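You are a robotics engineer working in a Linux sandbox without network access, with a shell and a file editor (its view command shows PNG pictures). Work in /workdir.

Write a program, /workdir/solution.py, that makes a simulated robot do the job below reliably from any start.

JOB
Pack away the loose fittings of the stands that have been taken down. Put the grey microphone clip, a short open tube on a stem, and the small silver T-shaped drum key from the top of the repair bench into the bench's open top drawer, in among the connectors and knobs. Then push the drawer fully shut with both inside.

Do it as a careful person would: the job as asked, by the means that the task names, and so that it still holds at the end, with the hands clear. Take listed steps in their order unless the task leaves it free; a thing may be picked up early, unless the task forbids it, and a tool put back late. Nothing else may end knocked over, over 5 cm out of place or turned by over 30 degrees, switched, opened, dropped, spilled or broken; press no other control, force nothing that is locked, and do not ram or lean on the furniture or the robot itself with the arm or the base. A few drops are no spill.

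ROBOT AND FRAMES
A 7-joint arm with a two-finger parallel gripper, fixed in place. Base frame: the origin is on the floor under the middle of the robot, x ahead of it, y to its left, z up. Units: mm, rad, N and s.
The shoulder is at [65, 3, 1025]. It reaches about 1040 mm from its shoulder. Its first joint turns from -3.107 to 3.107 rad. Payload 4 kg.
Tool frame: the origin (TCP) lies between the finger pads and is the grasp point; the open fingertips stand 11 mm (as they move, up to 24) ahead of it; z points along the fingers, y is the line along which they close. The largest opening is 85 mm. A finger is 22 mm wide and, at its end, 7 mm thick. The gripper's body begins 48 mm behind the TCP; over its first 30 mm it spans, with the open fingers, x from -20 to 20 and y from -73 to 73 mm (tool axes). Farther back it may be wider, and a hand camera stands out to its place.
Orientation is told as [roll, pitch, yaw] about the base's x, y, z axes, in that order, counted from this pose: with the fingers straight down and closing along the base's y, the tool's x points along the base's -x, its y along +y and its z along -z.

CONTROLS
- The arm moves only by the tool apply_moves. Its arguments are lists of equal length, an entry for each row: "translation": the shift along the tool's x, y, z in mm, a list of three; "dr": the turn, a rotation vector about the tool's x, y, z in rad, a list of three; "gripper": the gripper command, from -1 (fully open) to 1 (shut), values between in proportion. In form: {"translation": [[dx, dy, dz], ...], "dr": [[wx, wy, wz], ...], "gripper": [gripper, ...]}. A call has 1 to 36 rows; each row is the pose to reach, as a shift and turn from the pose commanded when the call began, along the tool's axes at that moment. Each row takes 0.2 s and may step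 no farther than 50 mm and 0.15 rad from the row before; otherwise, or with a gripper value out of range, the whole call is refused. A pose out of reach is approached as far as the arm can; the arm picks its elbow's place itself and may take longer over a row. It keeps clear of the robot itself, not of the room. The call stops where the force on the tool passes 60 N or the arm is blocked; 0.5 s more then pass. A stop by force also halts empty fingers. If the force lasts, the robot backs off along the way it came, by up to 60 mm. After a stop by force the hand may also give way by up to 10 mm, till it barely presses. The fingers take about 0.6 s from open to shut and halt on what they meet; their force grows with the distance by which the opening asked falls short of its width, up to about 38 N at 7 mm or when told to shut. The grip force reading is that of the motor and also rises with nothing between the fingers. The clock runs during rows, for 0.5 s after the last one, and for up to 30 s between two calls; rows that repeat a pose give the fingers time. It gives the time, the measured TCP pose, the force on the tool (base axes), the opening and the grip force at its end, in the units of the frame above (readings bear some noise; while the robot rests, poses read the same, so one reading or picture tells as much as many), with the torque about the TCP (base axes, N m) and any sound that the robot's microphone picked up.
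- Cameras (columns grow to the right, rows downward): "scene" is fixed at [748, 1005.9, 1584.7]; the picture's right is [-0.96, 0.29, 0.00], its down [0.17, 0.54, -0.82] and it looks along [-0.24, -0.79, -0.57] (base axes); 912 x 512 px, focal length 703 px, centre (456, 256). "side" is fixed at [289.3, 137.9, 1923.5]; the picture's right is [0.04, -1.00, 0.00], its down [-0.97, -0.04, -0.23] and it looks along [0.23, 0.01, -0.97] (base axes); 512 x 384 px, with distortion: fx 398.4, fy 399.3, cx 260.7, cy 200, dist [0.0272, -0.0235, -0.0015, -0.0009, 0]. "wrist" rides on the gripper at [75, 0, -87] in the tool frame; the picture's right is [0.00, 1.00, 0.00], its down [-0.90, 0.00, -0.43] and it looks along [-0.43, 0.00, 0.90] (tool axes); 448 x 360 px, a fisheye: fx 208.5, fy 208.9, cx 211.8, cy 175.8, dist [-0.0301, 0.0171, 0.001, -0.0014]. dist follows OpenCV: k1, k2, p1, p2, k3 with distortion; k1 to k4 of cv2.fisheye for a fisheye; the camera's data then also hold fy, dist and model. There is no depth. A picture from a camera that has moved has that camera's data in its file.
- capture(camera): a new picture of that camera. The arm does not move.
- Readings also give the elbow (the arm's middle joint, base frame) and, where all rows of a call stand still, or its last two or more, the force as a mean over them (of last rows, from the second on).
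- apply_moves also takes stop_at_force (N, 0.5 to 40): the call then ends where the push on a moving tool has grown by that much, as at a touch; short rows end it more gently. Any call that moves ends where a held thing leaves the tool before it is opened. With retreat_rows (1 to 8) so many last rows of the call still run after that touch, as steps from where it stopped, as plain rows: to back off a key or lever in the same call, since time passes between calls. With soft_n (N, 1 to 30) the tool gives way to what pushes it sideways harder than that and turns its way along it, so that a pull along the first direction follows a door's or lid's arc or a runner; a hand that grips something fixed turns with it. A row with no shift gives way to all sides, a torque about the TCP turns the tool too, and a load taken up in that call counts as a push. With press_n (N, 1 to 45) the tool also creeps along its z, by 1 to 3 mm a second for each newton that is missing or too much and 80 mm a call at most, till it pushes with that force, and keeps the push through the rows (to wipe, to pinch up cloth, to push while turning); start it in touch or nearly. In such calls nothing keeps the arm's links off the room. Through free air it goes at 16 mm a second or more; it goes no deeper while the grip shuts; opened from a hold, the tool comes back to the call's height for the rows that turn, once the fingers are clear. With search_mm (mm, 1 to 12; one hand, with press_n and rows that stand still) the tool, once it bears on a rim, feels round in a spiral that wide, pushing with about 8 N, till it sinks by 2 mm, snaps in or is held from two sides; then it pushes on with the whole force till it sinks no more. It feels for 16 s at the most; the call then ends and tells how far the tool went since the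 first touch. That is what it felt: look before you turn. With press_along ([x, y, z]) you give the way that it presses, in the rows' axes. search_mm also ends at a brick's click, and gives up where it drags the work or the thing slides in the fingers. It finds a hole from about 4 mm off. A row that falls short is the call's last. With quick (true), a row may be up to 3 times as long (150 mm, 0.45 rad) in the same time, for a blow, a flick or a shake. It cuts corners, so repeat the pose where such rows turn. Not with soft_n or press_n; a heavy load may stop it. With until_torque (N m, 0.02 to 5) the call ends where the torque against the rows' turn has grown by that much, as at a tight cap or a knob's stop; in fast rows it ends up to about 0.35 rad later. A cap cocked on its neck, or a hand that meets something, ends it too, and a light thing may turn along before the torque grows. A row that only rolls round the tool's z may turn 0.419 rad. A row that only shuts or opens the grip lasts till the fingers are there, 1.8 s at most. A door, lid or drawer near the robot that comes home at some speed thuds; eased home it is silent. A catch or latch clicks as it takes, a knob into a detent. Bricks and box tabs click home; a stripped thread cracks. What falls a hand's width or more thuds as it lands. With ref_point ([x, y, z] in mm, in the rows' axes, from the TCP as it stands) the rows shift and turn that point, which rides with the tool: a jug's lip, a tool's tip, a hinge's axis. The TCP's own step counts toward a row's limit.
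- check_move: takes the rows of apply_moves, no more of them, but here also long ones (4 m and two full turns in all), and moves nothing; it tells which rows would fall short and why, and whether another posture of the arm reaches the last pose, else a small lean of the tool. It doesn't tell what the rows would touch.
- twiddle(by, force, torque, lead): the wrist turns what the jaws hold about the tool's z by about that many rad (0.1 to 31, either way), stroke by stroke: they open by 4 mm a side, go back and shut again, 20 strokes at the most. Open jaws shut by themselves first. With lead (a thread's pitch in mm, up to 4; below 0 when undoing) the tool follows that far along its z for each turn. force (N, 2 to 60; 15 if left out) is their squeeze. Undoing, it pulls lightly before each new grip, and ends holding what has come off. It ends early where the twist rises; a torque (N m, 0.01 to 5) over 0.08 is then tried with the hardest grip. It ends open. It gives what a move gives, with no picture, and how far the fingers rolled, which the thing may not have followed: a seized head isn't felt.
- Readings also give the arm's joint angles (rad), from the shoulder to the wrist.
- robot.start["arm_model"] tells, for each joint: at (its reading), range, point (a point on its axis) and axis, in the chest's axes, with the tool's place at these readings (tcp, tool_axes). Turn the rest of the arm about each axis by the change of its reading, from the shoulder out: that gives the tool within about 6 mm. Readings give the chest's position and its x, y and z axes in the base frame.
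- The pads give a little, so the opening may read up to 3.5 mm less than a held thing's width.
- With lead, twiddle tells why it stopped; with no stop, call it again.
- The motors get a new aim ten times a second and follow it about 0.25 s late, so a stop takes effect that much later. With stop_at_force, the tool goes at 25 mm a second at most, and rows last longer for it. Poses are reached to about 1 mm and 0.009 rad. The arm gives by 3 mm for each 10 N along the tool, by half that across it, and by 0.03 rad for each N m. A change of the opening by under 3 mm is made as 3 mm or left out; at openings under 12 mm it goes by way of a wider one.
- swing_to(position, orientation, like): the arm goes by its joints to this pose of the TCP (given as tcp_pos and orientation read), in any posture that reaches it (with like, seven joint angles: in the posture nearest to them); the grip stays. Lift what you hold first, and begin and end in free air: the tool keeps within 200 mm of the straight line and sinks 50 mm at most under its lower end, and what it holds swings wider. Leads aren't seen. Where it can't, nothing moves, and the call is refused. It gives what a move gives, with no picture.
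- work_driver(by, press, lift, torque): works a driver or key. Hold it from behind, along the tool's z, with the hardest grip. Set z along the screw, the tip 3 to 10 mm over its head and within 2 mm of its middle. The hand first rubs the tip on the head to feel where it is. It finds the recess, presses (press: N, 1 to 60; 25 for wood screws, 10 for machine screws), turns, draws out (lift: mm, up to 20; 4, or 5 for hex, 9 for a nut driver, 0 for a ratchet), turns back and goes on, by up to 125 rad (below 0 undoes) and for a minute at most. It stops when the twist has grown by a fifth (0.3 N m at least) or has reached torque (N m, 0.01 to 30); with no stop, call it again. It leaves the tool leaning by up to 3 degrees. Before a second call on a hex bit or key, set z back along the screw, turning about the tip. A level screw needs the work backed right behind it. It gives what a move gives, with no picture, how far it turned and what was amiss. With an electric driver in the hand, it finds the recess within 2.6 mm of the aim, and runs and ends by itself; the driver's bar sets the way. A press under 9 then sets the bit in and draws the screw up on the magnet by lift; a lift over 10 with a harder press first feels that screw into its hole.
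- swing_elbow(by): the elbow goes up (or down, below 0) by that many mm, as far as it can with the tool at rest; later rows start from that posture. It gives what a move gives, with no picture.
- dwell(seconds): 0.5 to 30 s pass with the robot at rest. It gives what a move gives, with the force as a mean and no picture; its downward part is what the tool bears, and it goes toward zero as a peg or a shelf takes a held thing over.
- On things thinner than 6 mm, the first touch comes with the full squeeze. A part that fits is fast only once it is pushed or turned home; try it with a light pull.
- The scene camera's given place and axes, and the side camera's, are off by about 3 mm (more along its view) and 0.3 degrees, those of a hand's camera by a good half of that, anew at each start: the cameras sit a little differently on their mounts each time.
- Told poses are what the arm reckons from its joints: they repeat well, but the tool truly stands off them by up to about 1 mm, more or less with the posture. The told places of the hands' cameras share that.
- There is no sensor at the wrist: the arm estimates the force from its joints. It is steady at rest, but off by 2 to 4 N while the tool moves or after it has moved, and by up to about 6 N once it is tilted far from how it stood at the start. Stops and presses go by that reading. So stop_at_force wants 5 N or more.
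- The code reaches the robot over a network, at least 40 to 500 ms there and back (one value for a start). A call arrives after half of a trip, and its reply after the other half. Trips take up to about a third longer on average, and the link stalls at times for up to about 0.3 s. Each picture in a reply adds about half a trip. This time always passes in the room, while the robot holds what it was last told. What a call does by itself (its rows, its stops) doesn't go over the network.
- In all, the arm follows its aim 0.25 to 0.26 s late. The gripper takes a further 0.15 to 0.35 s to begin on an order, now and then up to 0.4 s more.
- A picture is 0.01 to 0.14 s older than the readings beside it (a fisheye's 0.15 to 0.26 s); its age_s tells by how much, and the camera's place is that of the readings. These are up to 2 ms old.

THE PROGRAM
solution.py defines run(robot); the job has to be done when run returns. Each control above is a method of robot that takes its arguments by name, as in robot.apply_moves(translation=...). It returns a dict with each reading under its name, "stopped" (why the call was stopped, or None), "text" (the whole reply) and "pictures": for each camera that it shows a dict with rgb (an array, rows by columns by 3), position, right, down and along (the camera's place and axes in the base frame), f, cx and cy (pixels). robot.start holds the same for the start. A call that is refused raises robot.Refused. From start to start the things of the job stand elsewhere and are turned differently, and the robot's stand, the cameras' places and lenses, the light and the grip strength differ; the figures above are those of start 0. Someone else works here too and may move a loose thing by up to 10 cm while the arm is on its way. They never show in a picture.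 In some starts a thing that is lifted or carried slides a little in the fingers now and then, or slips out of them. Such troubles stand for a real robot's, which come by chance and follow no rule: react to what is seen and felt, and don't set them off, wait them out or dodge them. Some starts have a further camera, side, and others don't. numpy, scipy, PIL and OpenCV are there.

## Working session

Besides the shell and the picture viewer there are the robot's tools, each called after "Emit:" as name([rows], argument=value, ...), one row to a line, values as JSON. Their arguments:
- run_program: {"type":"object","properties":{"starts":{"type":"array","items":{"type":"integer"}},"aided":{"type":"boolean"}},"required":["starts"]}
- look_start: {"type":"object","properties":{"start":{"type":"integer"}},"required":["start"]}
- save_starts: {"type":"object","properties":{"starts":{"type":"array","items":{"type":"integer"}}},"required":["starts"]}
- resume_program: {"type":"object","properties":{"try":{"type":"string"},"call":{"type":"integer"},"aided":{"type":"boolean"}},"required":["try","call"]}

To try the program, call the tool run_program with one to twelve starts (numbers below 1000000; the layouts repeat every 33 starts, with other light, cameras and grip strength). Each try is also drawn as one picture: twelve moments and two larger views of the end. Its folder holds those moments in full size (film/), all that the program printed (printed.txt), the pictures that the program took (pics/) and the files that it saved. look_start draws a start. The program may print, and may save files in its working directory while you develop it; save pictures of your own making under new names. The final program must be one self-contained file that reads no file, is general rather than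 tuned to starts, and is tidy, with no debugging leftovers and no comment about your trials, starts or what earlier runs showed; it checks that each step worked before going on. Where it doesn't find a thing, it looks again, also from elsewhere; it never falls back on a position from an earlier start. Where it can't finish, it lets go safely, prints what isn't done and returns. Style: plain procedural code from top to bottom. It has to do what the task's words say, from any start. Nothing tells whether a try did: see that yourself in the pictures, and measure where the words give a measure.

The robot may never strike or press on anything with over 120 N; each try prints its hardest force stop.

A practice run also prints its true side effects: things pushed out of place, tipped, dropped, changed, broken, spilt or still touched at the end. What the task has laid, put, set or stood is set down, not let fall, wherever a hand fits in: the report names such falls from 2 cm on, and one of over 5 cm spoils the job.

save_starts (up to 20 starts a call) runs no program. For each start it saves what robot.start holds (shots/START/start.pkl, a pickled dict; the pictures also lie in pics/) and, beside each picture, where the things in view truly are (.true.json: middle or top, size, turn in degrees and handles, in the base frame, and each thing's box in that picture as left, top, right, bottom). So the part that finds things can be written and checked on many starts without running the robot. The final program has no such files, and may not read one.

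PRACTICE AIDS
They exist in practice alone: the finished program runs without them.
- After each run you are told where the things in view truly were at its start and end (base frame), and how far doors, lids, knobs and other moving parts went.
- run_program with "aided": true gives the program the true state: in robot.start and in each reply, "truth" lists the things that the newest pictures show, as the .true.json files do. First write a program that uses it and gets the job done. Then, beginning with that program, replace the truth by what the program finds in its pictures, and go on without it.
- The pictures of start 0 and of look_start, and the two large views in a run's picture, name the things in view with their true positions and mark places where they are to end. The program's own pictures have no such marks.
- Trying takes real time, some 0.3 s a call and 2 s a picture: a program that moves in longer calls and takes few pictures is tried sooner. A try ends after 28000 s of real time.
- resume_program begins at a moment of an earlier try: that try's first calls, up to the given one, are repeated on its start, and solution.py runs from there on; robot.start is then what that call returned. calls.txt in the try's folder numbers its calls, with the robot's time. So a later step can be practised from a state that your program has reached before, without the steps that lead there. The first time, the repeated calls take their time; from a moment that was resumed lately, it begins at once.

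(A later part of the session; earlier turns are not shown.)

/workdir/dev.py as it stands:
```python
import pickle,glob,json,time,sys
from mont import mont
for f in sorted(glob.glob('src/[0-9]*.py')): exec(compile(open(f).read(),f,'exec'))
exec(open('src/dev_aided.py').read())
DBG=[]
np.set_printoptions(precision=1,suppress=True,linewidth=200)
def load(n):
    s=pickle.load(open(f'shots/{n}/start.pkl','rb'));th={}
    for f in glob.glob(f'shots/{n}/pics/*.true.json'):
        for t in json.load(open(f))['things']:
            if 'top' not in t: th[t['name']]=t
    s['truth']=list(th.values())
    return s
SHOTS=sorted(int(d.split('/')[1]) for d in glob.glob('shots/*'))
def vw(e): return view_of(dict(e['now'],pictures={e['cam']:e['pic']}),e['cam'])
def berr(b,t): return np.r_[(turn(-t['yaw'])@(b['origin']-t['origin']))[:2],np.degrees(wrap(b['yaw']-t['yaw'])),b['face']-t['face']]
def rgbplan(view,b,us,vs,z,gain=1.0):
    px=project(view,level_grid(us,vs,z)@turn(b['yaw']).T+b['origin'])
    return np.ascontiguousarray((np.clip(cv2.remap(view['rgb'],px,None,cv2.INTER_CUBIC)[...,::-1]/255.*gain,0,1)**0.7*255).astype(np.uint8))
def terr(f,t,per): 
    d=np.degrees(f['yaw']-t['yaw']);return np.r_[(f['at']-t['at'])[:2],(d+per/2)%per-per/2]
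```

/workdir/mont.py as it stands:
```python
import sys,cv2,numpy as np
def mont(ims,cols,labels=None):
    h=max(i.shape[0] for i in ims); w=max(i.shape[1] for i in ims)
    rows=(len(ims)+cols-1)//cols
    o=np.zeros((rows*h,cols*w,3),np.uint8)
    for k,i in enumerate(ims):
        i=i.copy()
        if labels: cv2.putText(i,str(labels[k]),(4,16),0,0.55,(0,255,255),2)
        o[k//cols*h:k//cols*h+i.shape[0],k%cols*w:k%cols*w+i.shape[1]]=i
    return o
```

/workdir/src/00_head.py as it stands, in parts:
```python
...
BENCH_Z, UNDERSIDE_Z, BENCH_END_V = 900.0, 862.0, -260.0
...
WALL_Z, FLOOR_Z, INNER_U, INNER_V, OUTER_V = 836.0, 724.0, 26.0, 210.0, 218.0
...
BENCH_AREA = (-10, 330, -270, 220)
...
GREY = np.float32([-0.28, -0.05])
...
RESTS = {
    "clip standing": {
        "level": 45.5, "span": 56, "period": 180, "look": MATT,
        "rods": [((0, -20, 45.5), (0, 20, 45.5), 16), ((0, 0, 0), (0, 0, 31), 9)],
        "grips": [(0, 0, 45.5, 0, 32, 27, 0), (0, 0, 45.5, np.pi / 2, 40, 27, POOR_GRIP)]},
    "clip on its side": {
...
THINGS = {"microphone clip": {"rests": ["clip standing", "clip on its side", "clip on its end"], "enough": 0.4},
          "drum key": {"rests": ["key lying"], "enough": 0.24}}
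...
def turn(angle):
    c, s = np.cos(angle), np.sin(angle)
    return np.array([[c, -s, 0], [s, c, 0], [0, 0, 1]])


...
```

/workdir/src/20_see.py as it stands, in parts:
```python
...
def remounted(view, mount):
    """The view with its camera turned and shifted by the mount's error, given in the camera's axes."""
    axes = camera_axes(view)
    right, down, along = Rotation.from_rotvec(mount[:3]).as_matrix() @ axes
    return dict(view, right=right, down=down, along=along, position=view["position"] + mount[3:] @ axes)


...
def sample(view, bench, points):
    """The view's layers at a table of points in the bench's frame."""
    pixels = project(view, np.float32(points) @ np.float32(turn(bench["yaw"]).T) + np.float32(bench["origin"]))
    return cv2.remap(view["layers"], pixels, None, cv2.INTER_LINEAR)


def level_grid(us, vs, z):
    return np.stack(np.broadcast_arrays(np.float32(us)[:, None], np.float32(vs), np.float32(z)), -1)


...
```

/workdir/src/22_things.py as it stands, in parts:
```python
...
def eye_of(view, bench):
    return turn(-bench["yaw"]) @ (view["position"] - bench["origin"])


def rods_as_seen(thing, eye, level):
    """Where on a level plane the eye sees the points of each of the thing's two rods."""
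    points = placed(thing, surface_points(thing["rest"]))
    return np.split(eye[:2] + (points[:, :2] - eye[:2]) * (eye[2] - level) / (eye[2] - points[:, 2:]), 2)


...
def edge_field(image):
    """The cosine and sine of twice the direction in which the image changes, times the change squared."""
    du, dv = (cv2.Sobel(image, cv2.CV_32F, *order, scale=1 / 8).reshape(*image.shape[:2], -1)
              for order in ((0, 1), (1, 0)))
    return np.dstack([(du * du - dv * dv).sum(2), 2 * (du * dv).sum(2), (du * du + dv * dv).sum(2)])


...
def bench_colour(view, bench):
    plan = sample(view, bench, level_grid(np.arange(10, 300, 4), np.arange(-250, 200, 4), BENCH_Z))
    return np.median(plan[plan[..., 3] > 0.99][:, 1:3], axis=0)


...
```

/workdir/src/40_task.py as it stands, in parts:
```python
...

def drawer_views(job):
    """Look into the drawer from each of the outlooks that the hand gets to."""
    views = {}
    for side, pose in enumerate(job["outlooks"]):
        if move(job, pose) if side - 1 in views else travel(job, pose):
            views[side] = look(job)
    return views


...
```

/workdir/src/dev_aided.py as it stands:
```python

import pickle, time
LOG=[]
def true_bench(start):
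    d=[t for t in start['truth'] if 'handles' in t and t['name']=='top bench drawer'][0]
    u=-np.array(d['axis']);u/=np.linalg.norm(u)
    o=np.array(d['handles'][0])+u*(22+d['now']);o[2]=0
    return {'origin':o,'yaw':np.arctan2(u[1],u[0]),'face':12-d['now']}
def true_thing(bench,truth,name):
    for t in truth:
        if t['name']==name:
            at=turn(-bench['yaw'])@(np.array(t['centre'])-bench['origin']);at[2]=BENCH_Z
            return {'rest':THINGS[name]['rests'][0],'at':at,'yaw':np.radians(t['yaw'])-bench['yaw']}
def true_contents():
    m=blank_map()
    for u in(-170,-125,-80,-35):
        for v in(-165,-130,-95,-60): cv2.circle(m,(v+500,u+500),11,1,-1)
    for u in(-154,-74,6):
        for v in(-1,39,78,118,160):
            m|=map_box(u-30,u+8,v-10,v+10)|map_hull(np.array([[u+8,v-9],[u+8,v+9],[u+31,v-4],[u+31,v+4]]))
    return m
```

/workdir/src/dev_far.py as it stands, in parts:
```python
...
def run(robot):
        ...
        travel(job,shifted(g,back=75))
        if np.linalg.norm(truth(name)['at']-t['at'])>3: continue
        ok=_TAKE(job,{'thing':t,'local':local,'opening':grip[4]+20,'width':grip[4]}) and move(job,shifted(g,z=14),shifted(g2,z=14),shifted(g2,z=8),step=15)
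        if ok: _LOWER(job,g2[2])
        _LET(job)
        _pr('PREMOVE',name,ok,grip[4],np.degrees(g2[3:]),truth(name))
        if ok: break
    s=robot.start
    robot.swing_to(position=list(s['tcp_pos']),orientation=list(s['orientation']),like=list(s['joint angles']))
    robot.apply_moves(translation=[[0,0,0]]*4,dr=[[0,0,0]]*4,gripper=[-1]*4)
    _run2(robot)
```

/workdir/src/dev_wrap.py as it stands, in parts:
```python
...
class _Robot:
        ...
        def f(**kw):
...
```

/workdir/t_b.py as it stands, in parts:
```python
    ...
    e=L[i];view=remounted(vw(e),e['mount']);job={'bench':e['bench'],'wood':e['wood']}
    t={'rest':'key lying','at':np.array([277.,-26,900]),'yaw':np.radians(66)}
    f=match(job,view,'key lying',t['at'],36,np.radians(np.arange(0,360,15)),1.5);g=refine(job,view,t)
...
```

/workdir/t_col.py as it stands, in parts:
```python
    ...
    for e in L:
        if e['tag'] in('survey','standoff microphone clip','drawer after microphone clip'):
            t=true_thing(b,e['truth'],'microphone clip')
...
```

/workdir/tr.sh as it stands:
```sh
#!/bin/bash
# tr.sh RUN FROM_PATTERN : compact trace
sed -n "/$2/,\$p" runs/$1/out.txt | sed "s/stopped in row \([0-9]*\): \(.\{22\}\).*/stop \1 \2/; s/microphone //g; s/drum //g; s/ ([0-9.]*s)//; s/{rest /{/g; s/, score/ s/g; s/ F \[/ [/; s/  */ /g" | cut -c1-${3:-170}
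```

```bash
cd /workdir && cat > t_feat2.py <<'E'
import pickle,numpy as np
np.set_printoptions(precision=2,suppress=True,linewidth=220)
R=pickle.load(open('v/feat0.pkl','rb'))+pickle.load(open('v/feat1.pkl','rb'))
NAMES=['e0','r0','q0','e1','r1','q1','e2','r2','q2','ti','tr','t1i','t1r','oi','or','oq','sight']
D=[]
for r in R:
    c=r['c'];d=np.linalg.norm(c[:,:2]-r['true'][:2],axis=1);dy=abs((c[:,2]-r['true'][2]+180)%360-180)
    T=c[(d<7)&(dy<20)&(c[:,-1]>0.9),3:];F=c[d>25];
    if len(T): D.append((r,T,F[:,3:],F[:,:3],c[(d<25)&(dy>40),3:]))
print(len(R),len(D))
def ev(w,show=0):
    W=np.array([w.get(n,0) for n in NAMES])
    t=np.array([(T@W).max() for _,T,F,_,_ in D]);f=np.array([(F@W).max() for _,T,F,_,_ in D]);wr=np.array([(Y@W).max(initial=-9) for *_,Y in D])
    print(w,'\n   true',np.percentile(t,[0,1,2,3,5,10,50]),'false',np.percentile(f,[50,90,95,99,100]),'margin',np.sort(t-f)[:7],'wrongyaw',np.sort(t-wr)[:3])
    for i in np.argsort(t-f)[:show]: r=D[i][0];print('    ',r['run'],r['i'],r['tag'],r['true'],'%.2f %.2f'%(t[i],f[i]),D[i][3][(D[i][2]@W).argmax()])
if __name__=='__main__':
    ev({'e0':1,'r0':-.5,'ti':-.1},8)
    ev({'e0':1,'q0':-.5,'ti':-.1})
    ev({'oi':1,'or':-1})
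    ev({'oi':1,'oq':-1})
    ev({'t1i':-1,'t1r':1})
    ev({'e2':1,'q2':-.5})
    ev({'e0':1,'q0':-.5,'t1i':-.3,'t1r':.3})
    ev({'e0':1,'r0':-.5,'t1i':-.5,'t1r':.5})
    ev({'e1':1,'r1':-.5,'t1i':-.5,'t1r':.5})
    ev({'e1':1,'r1':-.5,'oi':.5,'or':-.5})
    from scipy.optimize import minimize
    def fit(names):
        idx=[NAMES.index(n) for n in names]
        T=[t[:,idx] for _,t,_,_,_ in D];F=np.vstack([f[np.argsort(-(f[:,0]-.5*f[:,1]+.5*(f[:,13]-f[:,14])+.5*(f[:,12]-f[:,11])))[:120]][:,idx] for _,_,f,_,_ in D])
        def loss(x):
            w,b=x[:-1],x[-1];t=np.array([(a@w).max() for a in T])
            return np.logaddexp(0,b-t).sum()+np.logaddexp(0,F@w-b).sum()+0.01*w@w
        x=minimize(loss,np.r_[np.eye(len(idx))[0]*10,3],method='L-BFGS-B').x;s=abs(x[:-1]).max()
        print('thr %.2f scale %.1f loss %.1f'%(x[-1]/s,s,loss(x)));ev({n:round(float(v/s),2) for n,v in zip(names,x)},3)
    fit(NAMES[:-1]);fit(['e0','r0','ti']);fit(['e0','r0','ti','tr']);fit(['e0','r0','t1i','t1r']);fit(['e0','q0','t1i','t1r']);fit(['e1','r1','t1i','t1r']);fit(['e1','q1','ti','tr']);fit(['e2','r2','t1i','t1r']);fit(['e0','r0','ti','oi','or']);fit(['e2','r2','ti','oi','or'])
E
timeout 570 python3 -u t_feat2.py
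```

```text
291 257
{'e0': 1, 'r0': -0.5, 'ti': -0.1} 
   true [0.1  0.14 0.15 0.18 0.23 0.27 0.4 ] false [0.17 0.23 0.25 0.3  0.34] margin [-0.11 -0.05 -0.05 -0.04 -0.02 -0.02 -0.01] wrongyaw [0.19 0.21 0.22]
     016_start3323 12 take_aim [ 50.  88. -21.] 0.22 0.34 [229.  85. 270.]
     009_start7271 5 standoff drum key [24. 48. 23.] 0.15 0.20 [129. 124.  90.]
     011_start3318 5 take_aim [199. -33.   8.] 0.16 0.21 [166.5 110.5 285. ]
     019_start3331 14 find_on_bench [277. -26.  66.] 0.12 0.16 [226.  78. 270.]
     011_start3318 10 take_aim [199. -33.   8.] 0.21 0.23 [206.5  76.5   0. ]
     011_start3318 12 take_aim [177. -36.   5.] 0.23 0.25 [206.5  79.    0. ]
     018_start3326 13 take_aim [ 55. -12. 172.] 0.30 0.31 [223. 109. 270.]
     018_start3330 12 take_aim [  37.  -62. -173.] 0.14 0.14 [147.  137.5 180. ]
{'e0': 1, 'q0': -0.5, 'ti': -0.1} 
   true [0.11 0.16 0.17 0.22 0.26 0.31 0.43] false [0.22 0.27 0.29 0.32 0.41] margin [-0.16 -0.07 -0.05 -0.04 -0.02 -0.01 -0.  ] wrongyaw [0.2  0.25 0.25]
{'oi': 1, 'or': -1} 
   true [0.35 0.42 0.47 0.49 0.54 0.59 0.73] false [0.7  0.79 0.82 0.88 0.96] margin [-0.47 -0.4  -0.34 -0.34 -0.33 -0.28 -0.26] wrongyaw [-0.05  0.08  0.1 ]
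{'oi': 1, 'oq': -1} 
   true [0.4  0.49 0.5  0.54 0.57 0.61 0.76] false [0.75 0.86 0.91 0.97 1.01] margin [-0.46 -0.46 -0.35 -0.34 -0.33 -0.33 -0.33] wrongyaw [-0.03  0.07  0.09]
{'t1i': -1, 't1r': 1} 
   true [-0.08  0.07  0.09  0.09  0.12  0.17  0.53] false [0.58 0.69 0.71 0.75 0.77] margin [-0.75 -0.69 -0.55 -0.54 -0.53 -0.52 -0.52] wrongyaw [-0.18 -0.03  0.01]
{'e2': 1, 'q2': -0.5} 
   true [0.21 0.24 0.26 0.3  0.33 0.37 0.49] false [0.23 0.28 0.3  0.34 0.37] margin [-0.04  0.01  0.02  0.03  0.04  0.04  0.05] wrongyaw [0.22 0.24 0.25]
{'e0': 1, 'q0': -0.5, 't1i': -0.3, 't1r': 0.3} 
   true [0.29 0.34 0.35 0.37 0.4  0.46 0.61] false [0.36 0.41 0.42 0.46 0.55] margin [-0.17 -0.03 -0.    0.    0.    0.03  0.03] wrongyaw [0.22 0.25 0.29]
{'e0': 1, 'r0': -0.5, 't1i': -0.5, 't1r': 0.5} 
   true [0.29 0.38 0.4  0.42 0.45 0.52 0.65] false [0.38 0.44 0.46 0.5  0.55] margin [-0.13 -0.05 -0.02 -0.02  0.01  0.01  0.03] wrongyaw [0.24 0.28 0.28]
{'e1': 1, 'r1': -0.5, 't1i': -0.5, 't1r': 0.5} 
   true [0.21 0.3  0.32 0.33 0.36 0.44 0.57] false [0.31 0.37 0.4  0.46 0.49] margin [-0.16 -0.07 -0.06  0.02  0.02  0.03  0.03] wrongyaw [0.22 0.29 0.3 ]
{'e1': 1, 'r1': -0.5, 'oi': 0.5, 'or': -0.5} 
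   true [0.27 0.37 0.41 0.42 0.46 0.53 0.72] false [0.39 0.46 0.5  0.56 0.58] margin [-0.1  -0.06 -0.03 -0.03 -0.02  0.01  0.01] wrongyaw [0.21 0.34 0.37]
thr 1.65 scale 22.4 loss 24.0
{'e0': 0.36, 'r0': -0.1, 'q0': -0.02, 'e1': 0.44, 'r1': 0.23, 'q1': 0.25, 'e2': 1.0, 'r2': -0.05, 'q2': -0.03, 'ti': -0.36, 'tr': 0.07, 't1i': 0.03, 't1r': 0.51, 'oi': 0.48, 'or': -0.56, 'oq': -0.41} 
   true [1.58 1.65 1.69 1.74 1.77 1.83 2.11] false [1.33 1.41 1.44 1.52 1.57] margin [0.23 0.28 0.3  0.32 0.34 0.36 0.37] wrongyaw [0.54 0.66 0.66]
     016_start3323 12 take_aim [ 50.  88. -21.] 1.58 1.35 [175.5 219.5 180. ]
     019_start3331 4 find_on_bench [277. -26.  66.] 1.72 1.44 [ 248.5 -125.    90. ]
     018_start3355 14 take_aim [ 40.  25. 109.] 1.79 1.49 [ 117.5 -256.     0. ]
thr 0.44 scale 46.6 loss 163.2
{'e0': 1.0, 'r0': -0.28, 'ti': 0.0} 
   true [0.27 0.31 0.32 0.35 0.39 0.43 0.54] false [0.32 0.36 0.38 0.42 0.48] margin [-0.11 -0.03 -0.01 -0.01 -0.    0.    0.01] wrongyaw [0.18 0.21 0.22]
     016_start3323 12 take_aim [ 50.  88. -21.] 0.37 0.48 [229.  85. 270.]
     019_start3331 14 find_on_bench [277. -26.  66.] 0.29 0.31 [227.5  79.  270. ]
     011_start3318 10 take_aim [199. -33.   8.] 0.37 0.38 [206.5  76.5   0. ]
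thr 0.63 scale 46.0 loss 113.6
{'e0': 1.0, 'r0': -0.23, 'ti': -0.1, 'tr': 0.27} 
   true [0.52 0.54 0.57 0.57 0.61 0.64 0.76] false [0.52 0.55 0.56 0.62 0.66] margin [-0.1  -0.01  0.01  0.03  0.03  0.05  0.05] wrongyaw [0.19 0.22 0.23]
     016_start3323 12 take_aim [ 50.  88. -21.] 0.56 0.66 [229.  85. 270.]
     009_start7271 5 standoff drum key [24. 48. 23.] 0.54 0.55 [ 102.5 -266.5   90. ]
     019_start3331 14 find_on_bench [277. -26.  66.] 0.55 0.54 [227.5  79.  270. ]
thr 0.74 scale 46.2 loss 97.6
{'e0': 1.0, 'r0': -0.22, 't1i': -0.11, 't1r': 0.42} 
   true [0.65 0.67 0.68 0.69 0.72 0.74 0.87] false [0.62 0.65 0.66 0.71 0.75] margin [-0.08 -0.01  0.03  0.06  0.07  0.07  0.07] wrongyaw [0.19 0.22 0.24]
     016_start3323 12 take_aim [ 50.  88. -21.] 0.67 0.75 [229.  85. 270.]
     009_start7271 5 standoff drum key [24. 48. 23.] 0.65 0.66 [ 102.5 -266.5   90. ]
     019_start3331 14 find_on_bench [277. -26.  66.] 0.67 0.64 [227.5  79.  270. ]
thr 0.79 scale 45.5 loss 104.8
{'e0': 1.0, 'q0': -0.18, 't1i': -0.12, 't1r': 0.45} 
   true [0.7  0.72 0.73 0.74 0.77 0.8  0.92] false [0.68 0.71 0.73 0.76 0.82] margin [-0.1   0.01  0.03  0.06  0.07  0.07  0.08] wrongyaw [0.19 0.23 0.26]
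     016_start3323 12 take_aim [ 50.  88. -21.] 0.72 0.82 [229.  85. 270.]
     009_start7271 5 standoff drum key [24. 48. 23.] 0.71 0.70 [ 102.5 -266.5   90. ]
     019_start3331 14 find_on_bench [277. -26.  66.] 0.73 0.71 [227.5  79.  270. ]
thr 0.80 scale 47.0 loss 90.0
{'e1': 1.0, 'r1': -0.08, 't1i': -0.1, 't1r': 0.39} 
   true [0.73 0.75 0.76 0.77 0.8  0.83 0.94] false [0.69 0.73 0.74 0.79 0.83] margin [-0.07  0.01  0.05  0.07  0.08  0.08  0.08] wrongyaw [0.17 0.24 0.24]
     016_start3323 12 take_aim [ 50.  88. -21.] 0.73 0.80 [229.  85. 270.]
     009_start7271 5 standoff drum key [24. 48. 23.] 0.76 0.75 [ 102.5 -266.5   90. ]
     010_start7271 9 find_on_bench [26. 50. 23.] 0.78 0.73 [-11.  165.5   0. ]
thr 0.74 scale 46.9 loss 105.8
{'e1': 1.0, 'q1': -0.06, 'ti': -0.1, 'tr': 0.27} 
   true [0.66 0.68 0.69 0.7  0.73 0.76 0.87] false [0.63 0.67 0.68 0.73 0.78] margin [-0.09  0.01  0.04  0.05  0.06  0.06  0.07] wrongyaw [0.18 0.24 0.24]
     016_start3323 12 take_aim [ 50.  88. -21.] 0.67 0.76 [229.  85. 270.]
     009_start7271 5 standoff drum key [24. 48. 23.] 0.70 0.69 [ 102.5 -266.5   90. ]
     019_start3331 11 find_on_bench [277. -26.  66.] 0.66 0.61 [ 254.5 -189.   270. ]
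thr 0.68 scale 47.7 loss 64.7
{'e2': 1.0, 'r2': -0.14, 't1i': -0.07, 't1r': 0.24} 
   true [0.6  0.64 0.66 0.67 0.68 0.72 0.83] false [0.56 0.59 0.61 0.65 0.68] margin [0.03 0.06 0.06 0.07 0.08 0.08 0.08] wrongyaw [0.22 0.24 0.24]
     016_start3323 12 take_aim [ 50.  88. -21.] 0.68 0.66 [229.  85. 270.]
     019_start3331 12 find_on_bench [277. -26.  66.] 0.66 0.60 [ 165.  -114.5  180. ]
     019_start3331 4 find_on_bench [277. -26.  66.] 0.64 0.58 [ 248.5 -123.5   90. ]
thr 0.56 scale 34.3 loss 74.4
{'e0': 1.0, 'r0': 0.1, 'ti': -0.2, 'oi': 0.34, 'or': -0.75} 
   true [0.4  0.46 0.48 0.5  0.56 0.62 0.76] false [0.39 0.45 0.46 0.5  0.57] margin [-0.06  0.01  0.02  0.06  0.09  0.09  0.09] wrongyaw [0.25 0.37 0.38]
     018_start3330 12 take_aim [  37.  -62. -173.] 0.40 0.46 [145.5 140.5 180. ]
     009_start7271 5 standoff drum key [24. 48. 23.] 0.49 0.48 [144. 127. 180.]
     010_start7271 10 take_aim [26. 50. 23.] 0.48 0.46 [128. 121.  90.]
thr 0.67 scale 37.0 loss 40.8
{'e2': 1.0, 'r2': 0.15, 'ti': -0.12, 'oi': 0.27, 'or': -0.58} 
   true [0.62 0.64 0.66 0.69 0.71 0.77 0.9 ] false [0.5  0.56 0.57 0.61 0.65] margin [0.09 0.12 0.15 0.15 0.15 0.15 0.16] wrongyaw [0.34 0.36 0.36]
     018_start3330 12 take_aim [  37.  -62. -173.] 0.62 0.54 [147.  137.5 180. ]
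     019_start3331 0 find_bench [277. -26.  66.] 0.62 0.50 [ 104. -128.  210.]
     019_start3331 4 find_on_bench [277. -26.  66.] 0.65 0.50 [ 248.5 -123.5   90. ]
```

```bash
cd /workdir && cat > t_feat.py <<'E'
exec(open('dev.py').read())
cv2.setNumThreads(1)
step=1.5
def med(plan,k): return (cv2.medianBlur(np.uint8(np.clip(plan[...,:3]*35+50,0,255)),k)-49.5)/35
def clues2(plan,wood):
    seen=cv2.erode(np.float32(plan[...,3]>0.99),np.ones((3,3)))
    out=[]
    for w,blur,fl in (([1,2,1],0,0.02),([0.5,2,1],1,0.008)):
        im=plan[...,:3]*np.float32(w)
        if blur: im=cv2.GaussianBlur(im,(0,0),blur)
        f=edge_field(im);f/=f[...,2:]+(fl*step)**2;out+=cv2.split(f)
    tint=np.minimum(np.linalg.norm(plan[...,1:3]-wood-GREY,axis=2)/np.linalg.norm(GREY),1.5)
    out+=[tint,np.minimum(tint,1)]
    for k in (41,67):
        d=np.linalg.norm((plan[...,:3]-med(plan,k))*[1,2,1],axis=2);out.append(d*d/(d*d+0.15**2))
    return np.float32([*out,0*seen,seen])*seen
def masks(thing,eye,level):
    half=int(RESTS[thing['rest']]['span']/step);shape=np.zeros((2*half+1,2*half+1),np.uint8)
    for flat in rods_as_seen(thing,eye,level):
        corners=np.rint(16*((flat-thing['at'][:2])/step+half))[:,::-1].astype(np.int32)
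        cv2.fillConvexPoly(shape,cv2.convexHull(corners),255,cv2.LINE_8,4)
    field=edge_field(cv2.GaussianBlur(shape/np.float32(255),(0,0),0.9));field/=field[...,2].sum()
    inner=np.float32(cv2.distanceTransform(shape,cv2.DIST_L2,3)*step>3)
    D=cv2.distanceTransform(255-shape,cv2.DIST_L2,3)*step
    ring=np.float32(abs(D-7)<3)
    return np.float32([field[...,0],field[...,1],field[...,2],inner/inner.sum(),ring/ring.sum()])
NAMES=['e0','s0i','s0r','e2','s2i','s2r','ti','tr','t1i','t1r','oi','or','Oi','Or','di','dr','sight']
def feats(view,bench,wood,middle,reach,rest,former):
    level=middle[2]+RESTS[rest]['level'];count=int(reach/step);eye=eye_of(view,bench);half=count+int(RESTS[rest]['span']/step);line=np.arange(-half,half+1)*step
    grid=level_grid(middle[0]+line,middle[1]+line,level);plan=sample(view,bench,grid)
    if not (plan[...,3]>0.99).any(): return []
    C=clues2(plan,wood)
    if former:
        old=sample(former,bench,grid);O=clues2(old,wood);C[:-1]-=O[:-1]*C[-1]
        ch=plan[...,:3]-old[...,:3];both=C[-1]*O[-1]
        if both.any(): ch-=np.median(ch[both>0],axis=0)
        d=np.linalg.norm(ch*[1,2,1],axis=2);C[-2]=d*d/(d*d+0.25**2)*both
    size=[fft.next_fast_len(len(line),real=True)]*2;S=fft.rfft2(C,size);F=[]
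    for yaw in np.radians(np.arange(0,RESTS[rest]['period'],15)):
        M=fft.rfft2(masks({'rest':rest,'at':middle,'yaw':yaw},eye,level),size).conj()
        P=[]
        for k in (0,3): P+=[S[k]*M[0]+S[k+1]*M[1],S[k+2]*M[3],S[k+2]*M[4]]
        for k in range(6,11): P+=[S[k]*M[3],S[k]*M[4]]
        P+=[S[11]*M[2]]
        F.append(fft.irfft2(np.array(P),size)[:,:2*count+1,:2*count+1])
    F=np.array(F);F[:,:-1]/=np.maximum(F[:,-1:],0.8)
    f=dict(zip(NAMES,F.transpose(1,0,2,3)));out=[]
    if rest=='key lying': P=(f['e0']-0.5*f['s0r']-0.1*f['ti'],f['e2']+.15*f['s2r']-.12*f['ti']+.27*f['oi']-.58*f['or'],f['e2'],f['e2']+.5*(f['di']-f['dr'])-.2*f['s2r'],f['e2']+.3*(f['t1r']-f['t1i'])+.3*(f['oi']-f['or']))
    else: P=(f['e0']-0.3*f['s0i']-0.4*f['ti'],f['e2']-.3*f['s2i']-.3*f['ti']+.3*f['Oi']-.3*f['Or'],f['e2'],f['e2']+.5*(f['di']-f['dr'])-.2*f['s2i'],f['e2']+.3*(f['t1r']-f['t1i'])+.3*(f['Oi']-f['Or']))
    for s in P:
        y,r,c=np.unravel_index(s.argmax(),s.shape)
        out.append(np.r_[middle[0]+(r-count)*step,middle[1]+(c-count)*step,y*15,F[y,:,r,c]])
    return out
def tru(b,e,name):
    for t in e['truth'] or []:
        if t['name']==name:
            p=turn(-b['yaw'])@(np.array(t['centre'])-b['origin']);return np.r_[p[:2],t['yaw']-np.degrees(b['yaw']),p[2],t.get('tilt',0)]
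R=[];runs=sorted(glob.glob('runs/0[01]*/log.pkl'))[4:][int(sys.argv[1])::2]
for r in runs:
    L=pickle.load(open(r,'rb'))
    if not L or not isinstance(L[-1],dict) or 'bench' not in L[-1] or 'tag' not in L[-1]: continue
    b=L[-1]['bench'];wood=L[-1].get('wood');wood=bench_colour(vw(L[0]),b) if wood is None else wood;D=[]
    for i,e in enumerate(L):
        tag=e['tag'].split('/')[-1]
        if e['cam']!='wrist': continue
        view=remounted(vw(e),L[-1].get('mount',np.zeros(6)));former=None
        if tag=='drawer_views':
            prev=[(v,ee) for v,ee in D if np.linalg.norm(np.array(v['position'])-view['position'])<10];D.append((view,e))
            if not prev: continue
            former,fe=prev[-1];area=(b['face']+INNER_U,60,-INNER_V,INNER_V);z=FLOOR_Z
        elif tag in('survey','survey2','find_bench','find_on_bench','take_aim','standoff drum key','standoff microphone clip'): area=BENCH_AREA;z=BENCH_Z
        else: continue
        for name in THINGS:
            rest=THINGS[name]['rests'][0];c=[]
            for u in np.arange(area[0],area[1],70)+35:
                for v in np.arange(area[2],area[3],70)+35: c+=feats(view,b,wood,np.array([u,v,z]),36,rest,former)
            R.append({'run':r[5:-8],'i':i,'tag':tag,'name':name,'z':z,'true':tru(b,e,name),'before':former and tru(b,fe,name),'eye':eye_of(view,b),'c':np.float32(c)})
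    print(r,len(R),flush=True)
    pickle.dump(R,open('v/feat%s.pkl'%sys.argv[1],'wb'))
E
(OMP_NUM_THREADS=1 timeout 2400 python3 -u t_feat.py 0 > a.txt 2>&1 &  OMP_NUM_THREADS=1 timeout 2400 python3 -u t_feat.py 1 > b.txt 2>&1; wait); tail -n2 a.txt b.txt
```

```text
Still running in the background as job /tmp/bash_jobs.1000/016c3c76ee47 (pid 6199).
```

```bash
cd /workdir && ./tr.sh 019_start3308 'pack drum key\|pack key' 220 | tail -12; grep -n "near the robot" runs/*/out.txt | cut -c1-260 | head; python3 summ2.py 'runs/01[1-9]*' | grep -o "w[0-9]* @[^|]*" | awk '{w=$1; for(i=1;i<=NF;i++) if($i ~ /^L[0-9]/) {print w,$i; break}}' | sort | uniq -c
```

```text
pack key -> True
 #87 t285 [-122.9 -10.1 1010.2] [-90 0] [-0.5, -1.6, 0.5] w 0.0 
 #88 t290 [-320.5 0.3 877.1] [ 0 25] [-0.4, -0.7, -0.4] w 0.0 
 #89 t292 [-320.6 -0.2 845.9] [ 0 25] [-1.7, -1.5, -1.1] w 0.0 stop 4 the arm was blocked (a
shut_drawer -> False
 #90 t294 [-320.5 -0.2 845.8] [ 0 25] [-1.8, -1.7, -1.0] w 0.0 stops so far: 1
 #91 t296 [-321. 0. 1010.] [ 0 24] [-1.1, -1.2, -2.1] w 0.0 stops so far: 1
bench error [0. 0. 0.] 0.0 -240
runs/019_start3308/out.txt:114:    #89 t292 [-320.6  -0.2 845.9] [ 0 25] F [-1.7, -1.5, -1.1] w 0.0 stopped in row 4: the arm was blocked (arm near the robot's body); the commanded pose is now the measured one stops so far: 1 stopped in row 4: the arm was bloc
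      1 w10 L0
      2 w10 L10
      1 w10 L25
      1 w10 L31
      7 w32 L0
      3 w32 L10
      1 w32 L18
      1 w32 L25
      1 w32 L37
      1 w42 L0
      1 w42 L18
      1 w42 L25
      2 w42 L31
      3 w46 L0
      1 w46 L25Traceback (most recent call last):
  File "/workdir/summ2.py", line 3, in <module>
    L=open(r+'/out.txt').read().split('\n');out=[];last=None
      ~~~~^^^^^^^^^^^^^^
FileNotFoundError: [Errno 2] No such file or directory: 'runs/015_start3305/out.txt'
```

```bash
cd /workdir && cat > t_feat2.py <<'E'
import pickle,sys,numpy as np
from scipy.optimize import minimize
np.set_printoptions(precision=2,suppress=True,linewidth=220)
R=pickle.load(open('v/feat0.pkl','rb'))+pickle.load(open('v/feat1.pkl','rb'))
NAMES=['e0','s0i','s0r','e2','s2i','s2r','ti','tr','t1i','t1r','oi','or','Oi','Or','di','dr','sight']
def data(name,z):
    D=[];per=360 if name=='drum key' else 180;miss=0
    for r in R:
        if r['name']!=name or r['z'] not in z or not len(r['c']): continue
        c=r['c'];t=r['true'];T=c[:0,3:]
        if t is None: F=c
        else:
            d=np.linalg.norm(c[:,:2]-t[:2],axis=1);dy=abs((c[:,2]-t[2]+per/2)%per-per/2)
            here=abs(t[3]-r['z']-(5 if per==360 else 31))<6
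            old=r['before'] is not None and np.linalg.norm(r['before'][[0,1,3]]-t[[0,1,3]])<5
            if abs(t[3]-r['z'])<80 and not old:
                F=c[d>30]
                if here and t[4]<15:
                    T=c[(d<8)&(dy<25)&(c[:,-1]>0.9),3:];miss+=not len(T)
            else: F=c
        D.append((r,T,F[:,3:],F[:,:3]))
    print('=====',name,z,len(D),'views, with true',sum(len(d[1])>0 for d in D),'true without candidate',miss)
    return D
def ev(D,w,show=0):
    W=np.array([w.get(n,0) for n in NAMES]);P=[d for d in D if len(d[1])]
    t=np.array([(T@W).max() for _,T,_,_ in P]);f=np.array([(F@W).max(initial=-9) for _,_,F,_ in D]);fp=np.array([(F@W).max(initial=-9) for _,_,F,_ in P])
    print(w,'\n   true',np.percentile(t,[0,1,2,5,10,50]),'false',np.percentile(f,[50,90,95,99,100]),'margin',np.sort(t-fp)[:5])
    for i in np.argsort(t)[:show]: r=P[i][0];print('    low ',r['run'],r['i'],r['tag'],r['true'],'%.2f'%t[i])
    for i in np.argsort(-f)[:show]: r=D[i][0];print('    high',r['run'],r['i'],r['tag'],r['true'],'%.2f'%f[i],D[i][3][(D[i][2]@W).argmax()])
def fit(D,names,show=0):
    idx=[NAMES.index(n) for n in names]
    T=[t[:,idx] for _,t,_,_ in D if len(t)];F=np.vstack([f[np.argsort(-(f[:,3]+.3*(f[:,10]-f[:,11])-.2*f[:,6]))[:50]][:,idx] for _,_,f,_ in D])
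    def loss(x):
        w,b=x[:-1],x[-1];t=np.array([a[(a@w).argmax()] for a in T]);a=b-t@w;c=F@w-b;sa=1/(1+np.exp(-a));sc=1/(1+np.exp(-c))
        return np.logaddexp(0,a).sum()+np.logaddexp(0,c).sum()+0.01*w@w,np.r_[-sa@t+sc@F+0.02*w,sa.sum()-sc.sum()]
    o=minimize(loss,np.r_[np.eye(len(idx))[0]*10,3],jac=True,method='L-BFGS-B');x=o.x;s=x[0]
    print('thr %.2f scale %.1f loss %.1f'%(x[-1]/s,s,o.fun),end=' ');ev(D,{n:round(float(v/s),2) for n,v in zip(names,x)},show)
if __name__=='__main__':
  for name in('drum key','microphone clip'):
    for z in ([900],[724]):
        D=data(name,z)
        ev(D,{'e0':1,'s0r':-.5,'ti':-.1} if name=='drum key' else {'e0':1,'s0i':-.3,'ti':-.4})
        fit(D,['e2']+[n for n in NAMES[:-1] if n!='e2'],2)
        fit(D,['e2','s2i','s2r','ti','tr','oi','or'])
        fit(D,['e2','s2i','s2r','ti','tr','Oi','Or'])
        fit(D,['e2','ti','tr','Oi','Or'])
        fit(D,['e2','t1i','t1r','Oi','Or'])
        if z==[724]: fit(D,['e2','ti','tr','di','dr'])
E
timeout 570 python3 -u t_feat2.py
```

```text
===== drum key [900] 300 views, with true 260 true without candidate 36
{'e0': 1, 's0r': -0.5, 'ti': -0.1} 
   true [0.1  0.14 0.15 0.23 0.28 0.4 ] false [0.17 0.23 0.25 0.3  0.34] margin [-0.11 -0.05 -0.05 -0.04 -0.02]
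thr 1.49 scale 25.8 loss 27.1 {'e2': 1.0, 'e0': 0.42, 's0i': 0.11, 's0r': -0.0, 's2i': 0.37, 's2r': 0.09, 'ti': -0.3, 'tr': 0.03, 't1i': -0.01, 't1r': 0.43, 'oi': 0.35, 'or': -0.53, 'Oi': -0.03, 'Or': -0.26, 'di': 0.0, 'dr': 0.0} 
   true [1.45 1.47 1.51 1.58 1.65 1.88] false [1.22 1.27 1.3  1.36 1.45] margin [0.23 0.24 0.27 0.28 0.28]
    low  016_start3323 12 take_aim [ 50.  88. -21. 905.   0.] 1.45
    low  018_start3330 12 take_aim [  37.  -62. -173.  905.    0.] 1.46
    high 019_start3305 6 take_aim [ 201.  -16. -159.  905.    0.] 1.45 [200.5  63.    0. ]
    high 011_start3319 5 take_aim [ 194.  -47. -144.  905.    0.] 1.42 [ 123.5 -269.5    0. ]
thr 1.15 scale 33.0 loss 33.9 {'e2': 1.0, 's2i': 0.31, 's2r': 0.13, 'ti': -0.25, 'tr': 0.23, 'oi': 0.37, 'or': -0.61} 
   true [1.13 1.14 1.15 1.21 1.25 1.41] false [0.95 0.99 1.01 1.06 1.09] margin [0.16 0.17 0.17 0.17 0.2 ]
thr 1.00 scale 36.3 loss 39.4 {'e2': 1.0, 's2i': 0.48, 's2r': 0.02, 'ti': -0.16, 'tr': 0.16, 'Oi': 0.1, 'Or': -0.44} 
   true [0.97 0.98 1.03 1.05 1.08 1.24] false [0.82 0.87 0.89 0.93 0.98] margin [0.15 0.15 0.16 0.16 0.17]
thr 0.66 scale 41.2 loss 47.3 {'e2': 1.0, 'ti': -0.11, 'tr': 0.14, 'Oi': 0.18, 'Or': -0.4} 
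   true [0.6  0.62 0.66 0.68 0.71 0.87] false [0.49 0.54 0.55 0.59 0.64] margin [0.11 0.13 0.14 0.15 0.15]
thr 0.71 scale 41.1 loss 45.6 {'e2': 1.0, 't1i': -0.11, 't1r': 0.21, 'Oi': 0.18, 'Or': -0.38} 
   true [0.67 0.68 0.71 0.74 0.78 0.93] false [0.56 0.6  0.61 0.64 0.7 ] margin [0.09 0.13 0.15 0.15 0.15]
===== drum key [724] 158 views, with true 78 true without candidate 0
{'e0': 1, 's0r': -0.5, 'ti': -0.1} 
   true [0.38 0.43 0.44 0.48 0.5  0.63] false [0.33 0.53 0.56 0.61 0.69] margin [0.1  0.16 0.17 0.17 0.2 ]
thr 2.18 scale 6.4 loss 11.3 {'e2': 1.0, 'e0': 1.66, 's0i': 1.21, 's0r': -0.39, 's2i': 0.47, 's2r': -0.38, 'ti': 0.05, 'tr': 0.24, 't1i': 0.05, 't1r': 0.18, 'oi': 1.23, 'or': -1.02, 'Oi': 0.51, 'Or': -0.95, 'di': -0.04, 'dr': -1.92} 
   true [1.92 2.21 2.36 2.46 2.6  3.18] false [0.81 1.44 1.56 1.79 1.9 ] margin [1.03 1.1  1.4  1.68 1.68]
    low  018_start3331 16 drawer_views [-81. -40. 164. 729.   7.] 1.92
    low  016_start3321 17 drawer_views [-88. -45.  88. 729.   7.] 2.30
    high 019_start3331 10 drawer_views [277. -26.  66. 905.   7.] 1.90 [-181.5  206.5   90. ]
    high 018_start3328 23 drawer_views [-100.  -41.   91.  729.    7.] 1.80 [-100.5   -1.   270. ]
thr 1.08 scale 15.7 loss 21.4 {'e2': 1.0, 's2i': 0.72, 's2r': -0.33, 'ti': 0.11, 'tr': 0.34, 'oi': 0.82, 'or': -1.05} 
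   true [0.83 1.05 1.12 1.13 1.15 1.39] false [0.54 0.83 0.88 0.98 1.02] margin [0.41 0.42 0.44 0.59 0.63]
thr 0.95 scale 17.2 loss 25.1 {'e2': 1.0, 's2i': 0.78, 's2r': -0.22, 'ti': 0.14, 'tr': 0.35, 'Oi': 0.55, 'Or': -1.03} 
   true [0.72 0.9  0.97 0.99 1.01 1.23] false [0.48 0.73 0.77 0.9  0.95] margin [0.28 0.35 0.38 0.47 0.48]
thr 0.98 scale 14.4 loss 47.1 {'e2': 1.0, 'ti': 0.19, 'tr': 0.99, 'Oi': 1.18, 'Or': -1.76} 
   true [0.72 0.85 0.89 0.9  0.98 1.22] false [0.52 0.76 0.83 0.94 0.95] margin [0.28 0.29 0.29 0.33 0.37]
thr 0.99 scale 14.3 loss 47.7 {'e2': 1.0, 't1i': 0.2, 't1r': 0.95, 'Oi': 1.19, 'Or': -1.81} 
   true [0.73 0.85 0.89 0.91 0.98 1.22] false [0.53 0.77 0.84 0.94 0.96] margin [0.29 0.29 0.3  0.32 0.37]
thr 0.48 scale 22.8 loss 34.7 {'e2': 1.0, 'ti': -0.08, 'tr': 0.11, 'di': 0.33, 'dr': -1.38} 
   true [0.27 0.41 0.46 0.49 0.51 0.73] false [0.2  0.3  0.32 0.38 0.41] margin [0.11 0.26 0.28 0.28 0.28]
===== microphone clip [900] 300 views, with true 161 true without candidate 7
{'e0': 1, 's0i': -0.3, 'ti': -0.4} 
   true [0.19 0.29 0.31 0.33 0.39 0.51] false [0.3  0.36 0.37 0.39 0.48] margin [-0.11 -0.02 -0.02  0.03  0.04]
thr 5.53 scale 5.8 loss 20.5 {'e2': 1.0, 'e0': 1.12, 's0i': 1.05, 's0r': -0.83, 's2i': 0.82, 's2r': -0.08, 'ti': -3.12, 'tr': 0.7, 't1i': -2.86, 't1r': 0.36, 'oi': 2.29, 'or': 1.01, 'Oi': 0.89, 'Or': 0.83, 'di': 0.0, 'dr': 0.0} 
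   true [5.3  5.47 5.61 5.98 6.14 6.62] false [4.23 4.52 4.65 4.99 5.4 ] margin [1.04 1.17 1.47 1.48 1.5 ]
    low  011_start3302 5 take_aim [  31. -239.   78.  931.    0.] 5.30
    low  008_start2669 2 standoff microphone clip [  35.59 -133.64  -88.    931.      0.  ] 5.36
    high 008_start6606 9 standoff drum key [-119.   58.   30.  755.    0.] 5.40 [312.5 -56.5   0. ]
    high 016_start3320 16 take_aim [-144. -107.   91.  755.    0.] 5.13 [  2.5 143.5  90. ]
thr 2.32 scale 12.5 loss 28.7 {'e2': 1.0, 's2i': 0.77, 's2r': -0.18, 'ti': -2.28, 'tr': 0.37, 'oi': 1.15, 'or': 0.71} 
   true [2.17 2.24 2.36 2.5  2.53 2.77] false [1.76 1.92 1.96 2.04 2.32] margin [0.39 0.48 0.58 0.58 0.59]
thr 1.64 scale 17.9 loss 34.5 {'e2': 1.0, 's2i': 0.72, 's2r': -0.31, 'ti': -1.61, 'tr': 0.37, 'Oi': 0.46, 'Or': 0.29} 
   true [1.45 1.52 1.66 1.72 1.8  1.95] false [1.29 1.35 1.4  1.48 1.62] margin [0.16 0.23 0.34 0.35 0.35]
thr 1.50 scale 19.3 loss 46.0 {'e2': 1.0, 'ti': -1.48, 'tr': 0.23, 'Oi': 0.82, 'Or': 0.15} 
   true [1.26 1.36 1.46 1.51 1.59 1.77] false [1.17 1.24 1.27 1.36 1.52] margin [0.14 0.27 0.31 0.32 0.33]
thr 1.47 scale 20.8 loss 48.5 {'e2': 1.0, 't1i': -1.33, 't1r': 0.26, 'Oi': 0.75, 'Or': 0.14} 
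   true [1.23 1.33 1.43 1.48 1.56 1.72] false [1.18 1.24 1.26 1.34 1.49] margin [0.1  0.24 0.27 0.29 0.31]
===== microphone clip [724] 158 views, with true 70 true without candidate 1
{'e0': 1, 's0i': -0.3, 'ti': -0.4} 
   true [0.46 0.47 0.47 0.51 0.55 0.75] false [0.27 0.35 0.36 0.41 0.42] margin [0.14 0.14 0.16 0.18 0.24]
thr 1.56 scale 10.8 loss 10.4 {'e2': 1.0, 'e0': 1.32, 's0i': -0.09, 's0r': 0.07, 's2i': -0.11, 's2r': 0.01, 'ti': -1.03, 'tr': 0.24, 't1i': -0.87, 't1r': 0.21, 'oi': 0.26, 'or': 0.19, 'Oi': 0.18, 'Or': 0.43, 'di': 0.17, 'dr': -0.01} 
   true [1.56 1.6  1.63 1.68 1.79 2.36] false [0.82 1.04 1.15 1.32 1.37] margin [0.52 0.64 0.76 0.83 0.83]
    low  019_start3331 10 drawer_views [-102.  -30.  180.  755.    0.] 1.56
    low  016_start3320 12 drawer_views [-144. -107.   91.  755.    0.] 1.61
    high 016_start3314 17 drawer_views [-116.   64.  180.  755.    0.] 1.37 [-171.5 -175.    60. ]
    high 019_start3308 9 drawer_views [-105.  -96.  166.  744.   72.] 1.34 [-118.  -68.  120.]
thr 0.74 scale 20.5 loss 16.8 {'e2': 1.0, 's2i': -0.12, 's2r': 0.06, 'ti': -0.95, 'tr': 0.24, 'oi': 0.38, 'or': 0.33} 
   true [0.72 0.74 0.75 0.79 0.81 1.11] false [0.39 0.49 0.56 0.61 0.66] margin [0.24 0.26 0.33 0.35 0.37]
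thr 0.73 scale 20.7 loss 16.7 {'e2': 1.0, 's2i': -0.15, 's2r': 0.02, 'ti': -0.96, 'tr': 0.22, 'Oi': 0.33, 'Or': 0.35} 
   true [0.71 0.73 0.74 0.75 0.8  1.08] false [0.37 0.49 0.53 0.6  0.65] margin [0.21 0.27 0.34 0.35 0.36]
thr 0.74 scale 20.4 loss 16.9 {'e2': 1.0, 'ti': -1.04, 'tr': 0.2, 'Oi': 0.3, 'Or': 0.34} 
   true [0.73 0.75 0.76 0.77 0.8  1.1 ] false [0.38 0.5  0.54 0.61 0.67] margin [0.21 0.25 0.34 0.37 0.37]
thr 0.72 scale 20.9 loss 18.4 {'e2': 1.0, 't1i': -1.04, 't1r': 0.23, 'Oi': 0.26, 'Or': 0.38} 
   true [0.68 0.7  0.72 0.75 0.79 1.07] false [0.38 0.5  0.53 0.59 0.63] margin [0.23 0.26 0.29 0.29 0.34]
thr 0.73 scale 23.3 loss 18.0 {'e2': 1.0, 'ti': -0.73, 'tr': 0.25, 'di': 0.26, 'dr': -0.04} 
   true [0.69 0.71 0.73 0.75 0.81 1.05] false [0.4  0.51 0.55 0.63 0.66] margin [0.18 0.19 0.25 0.29 0.3 ]
```

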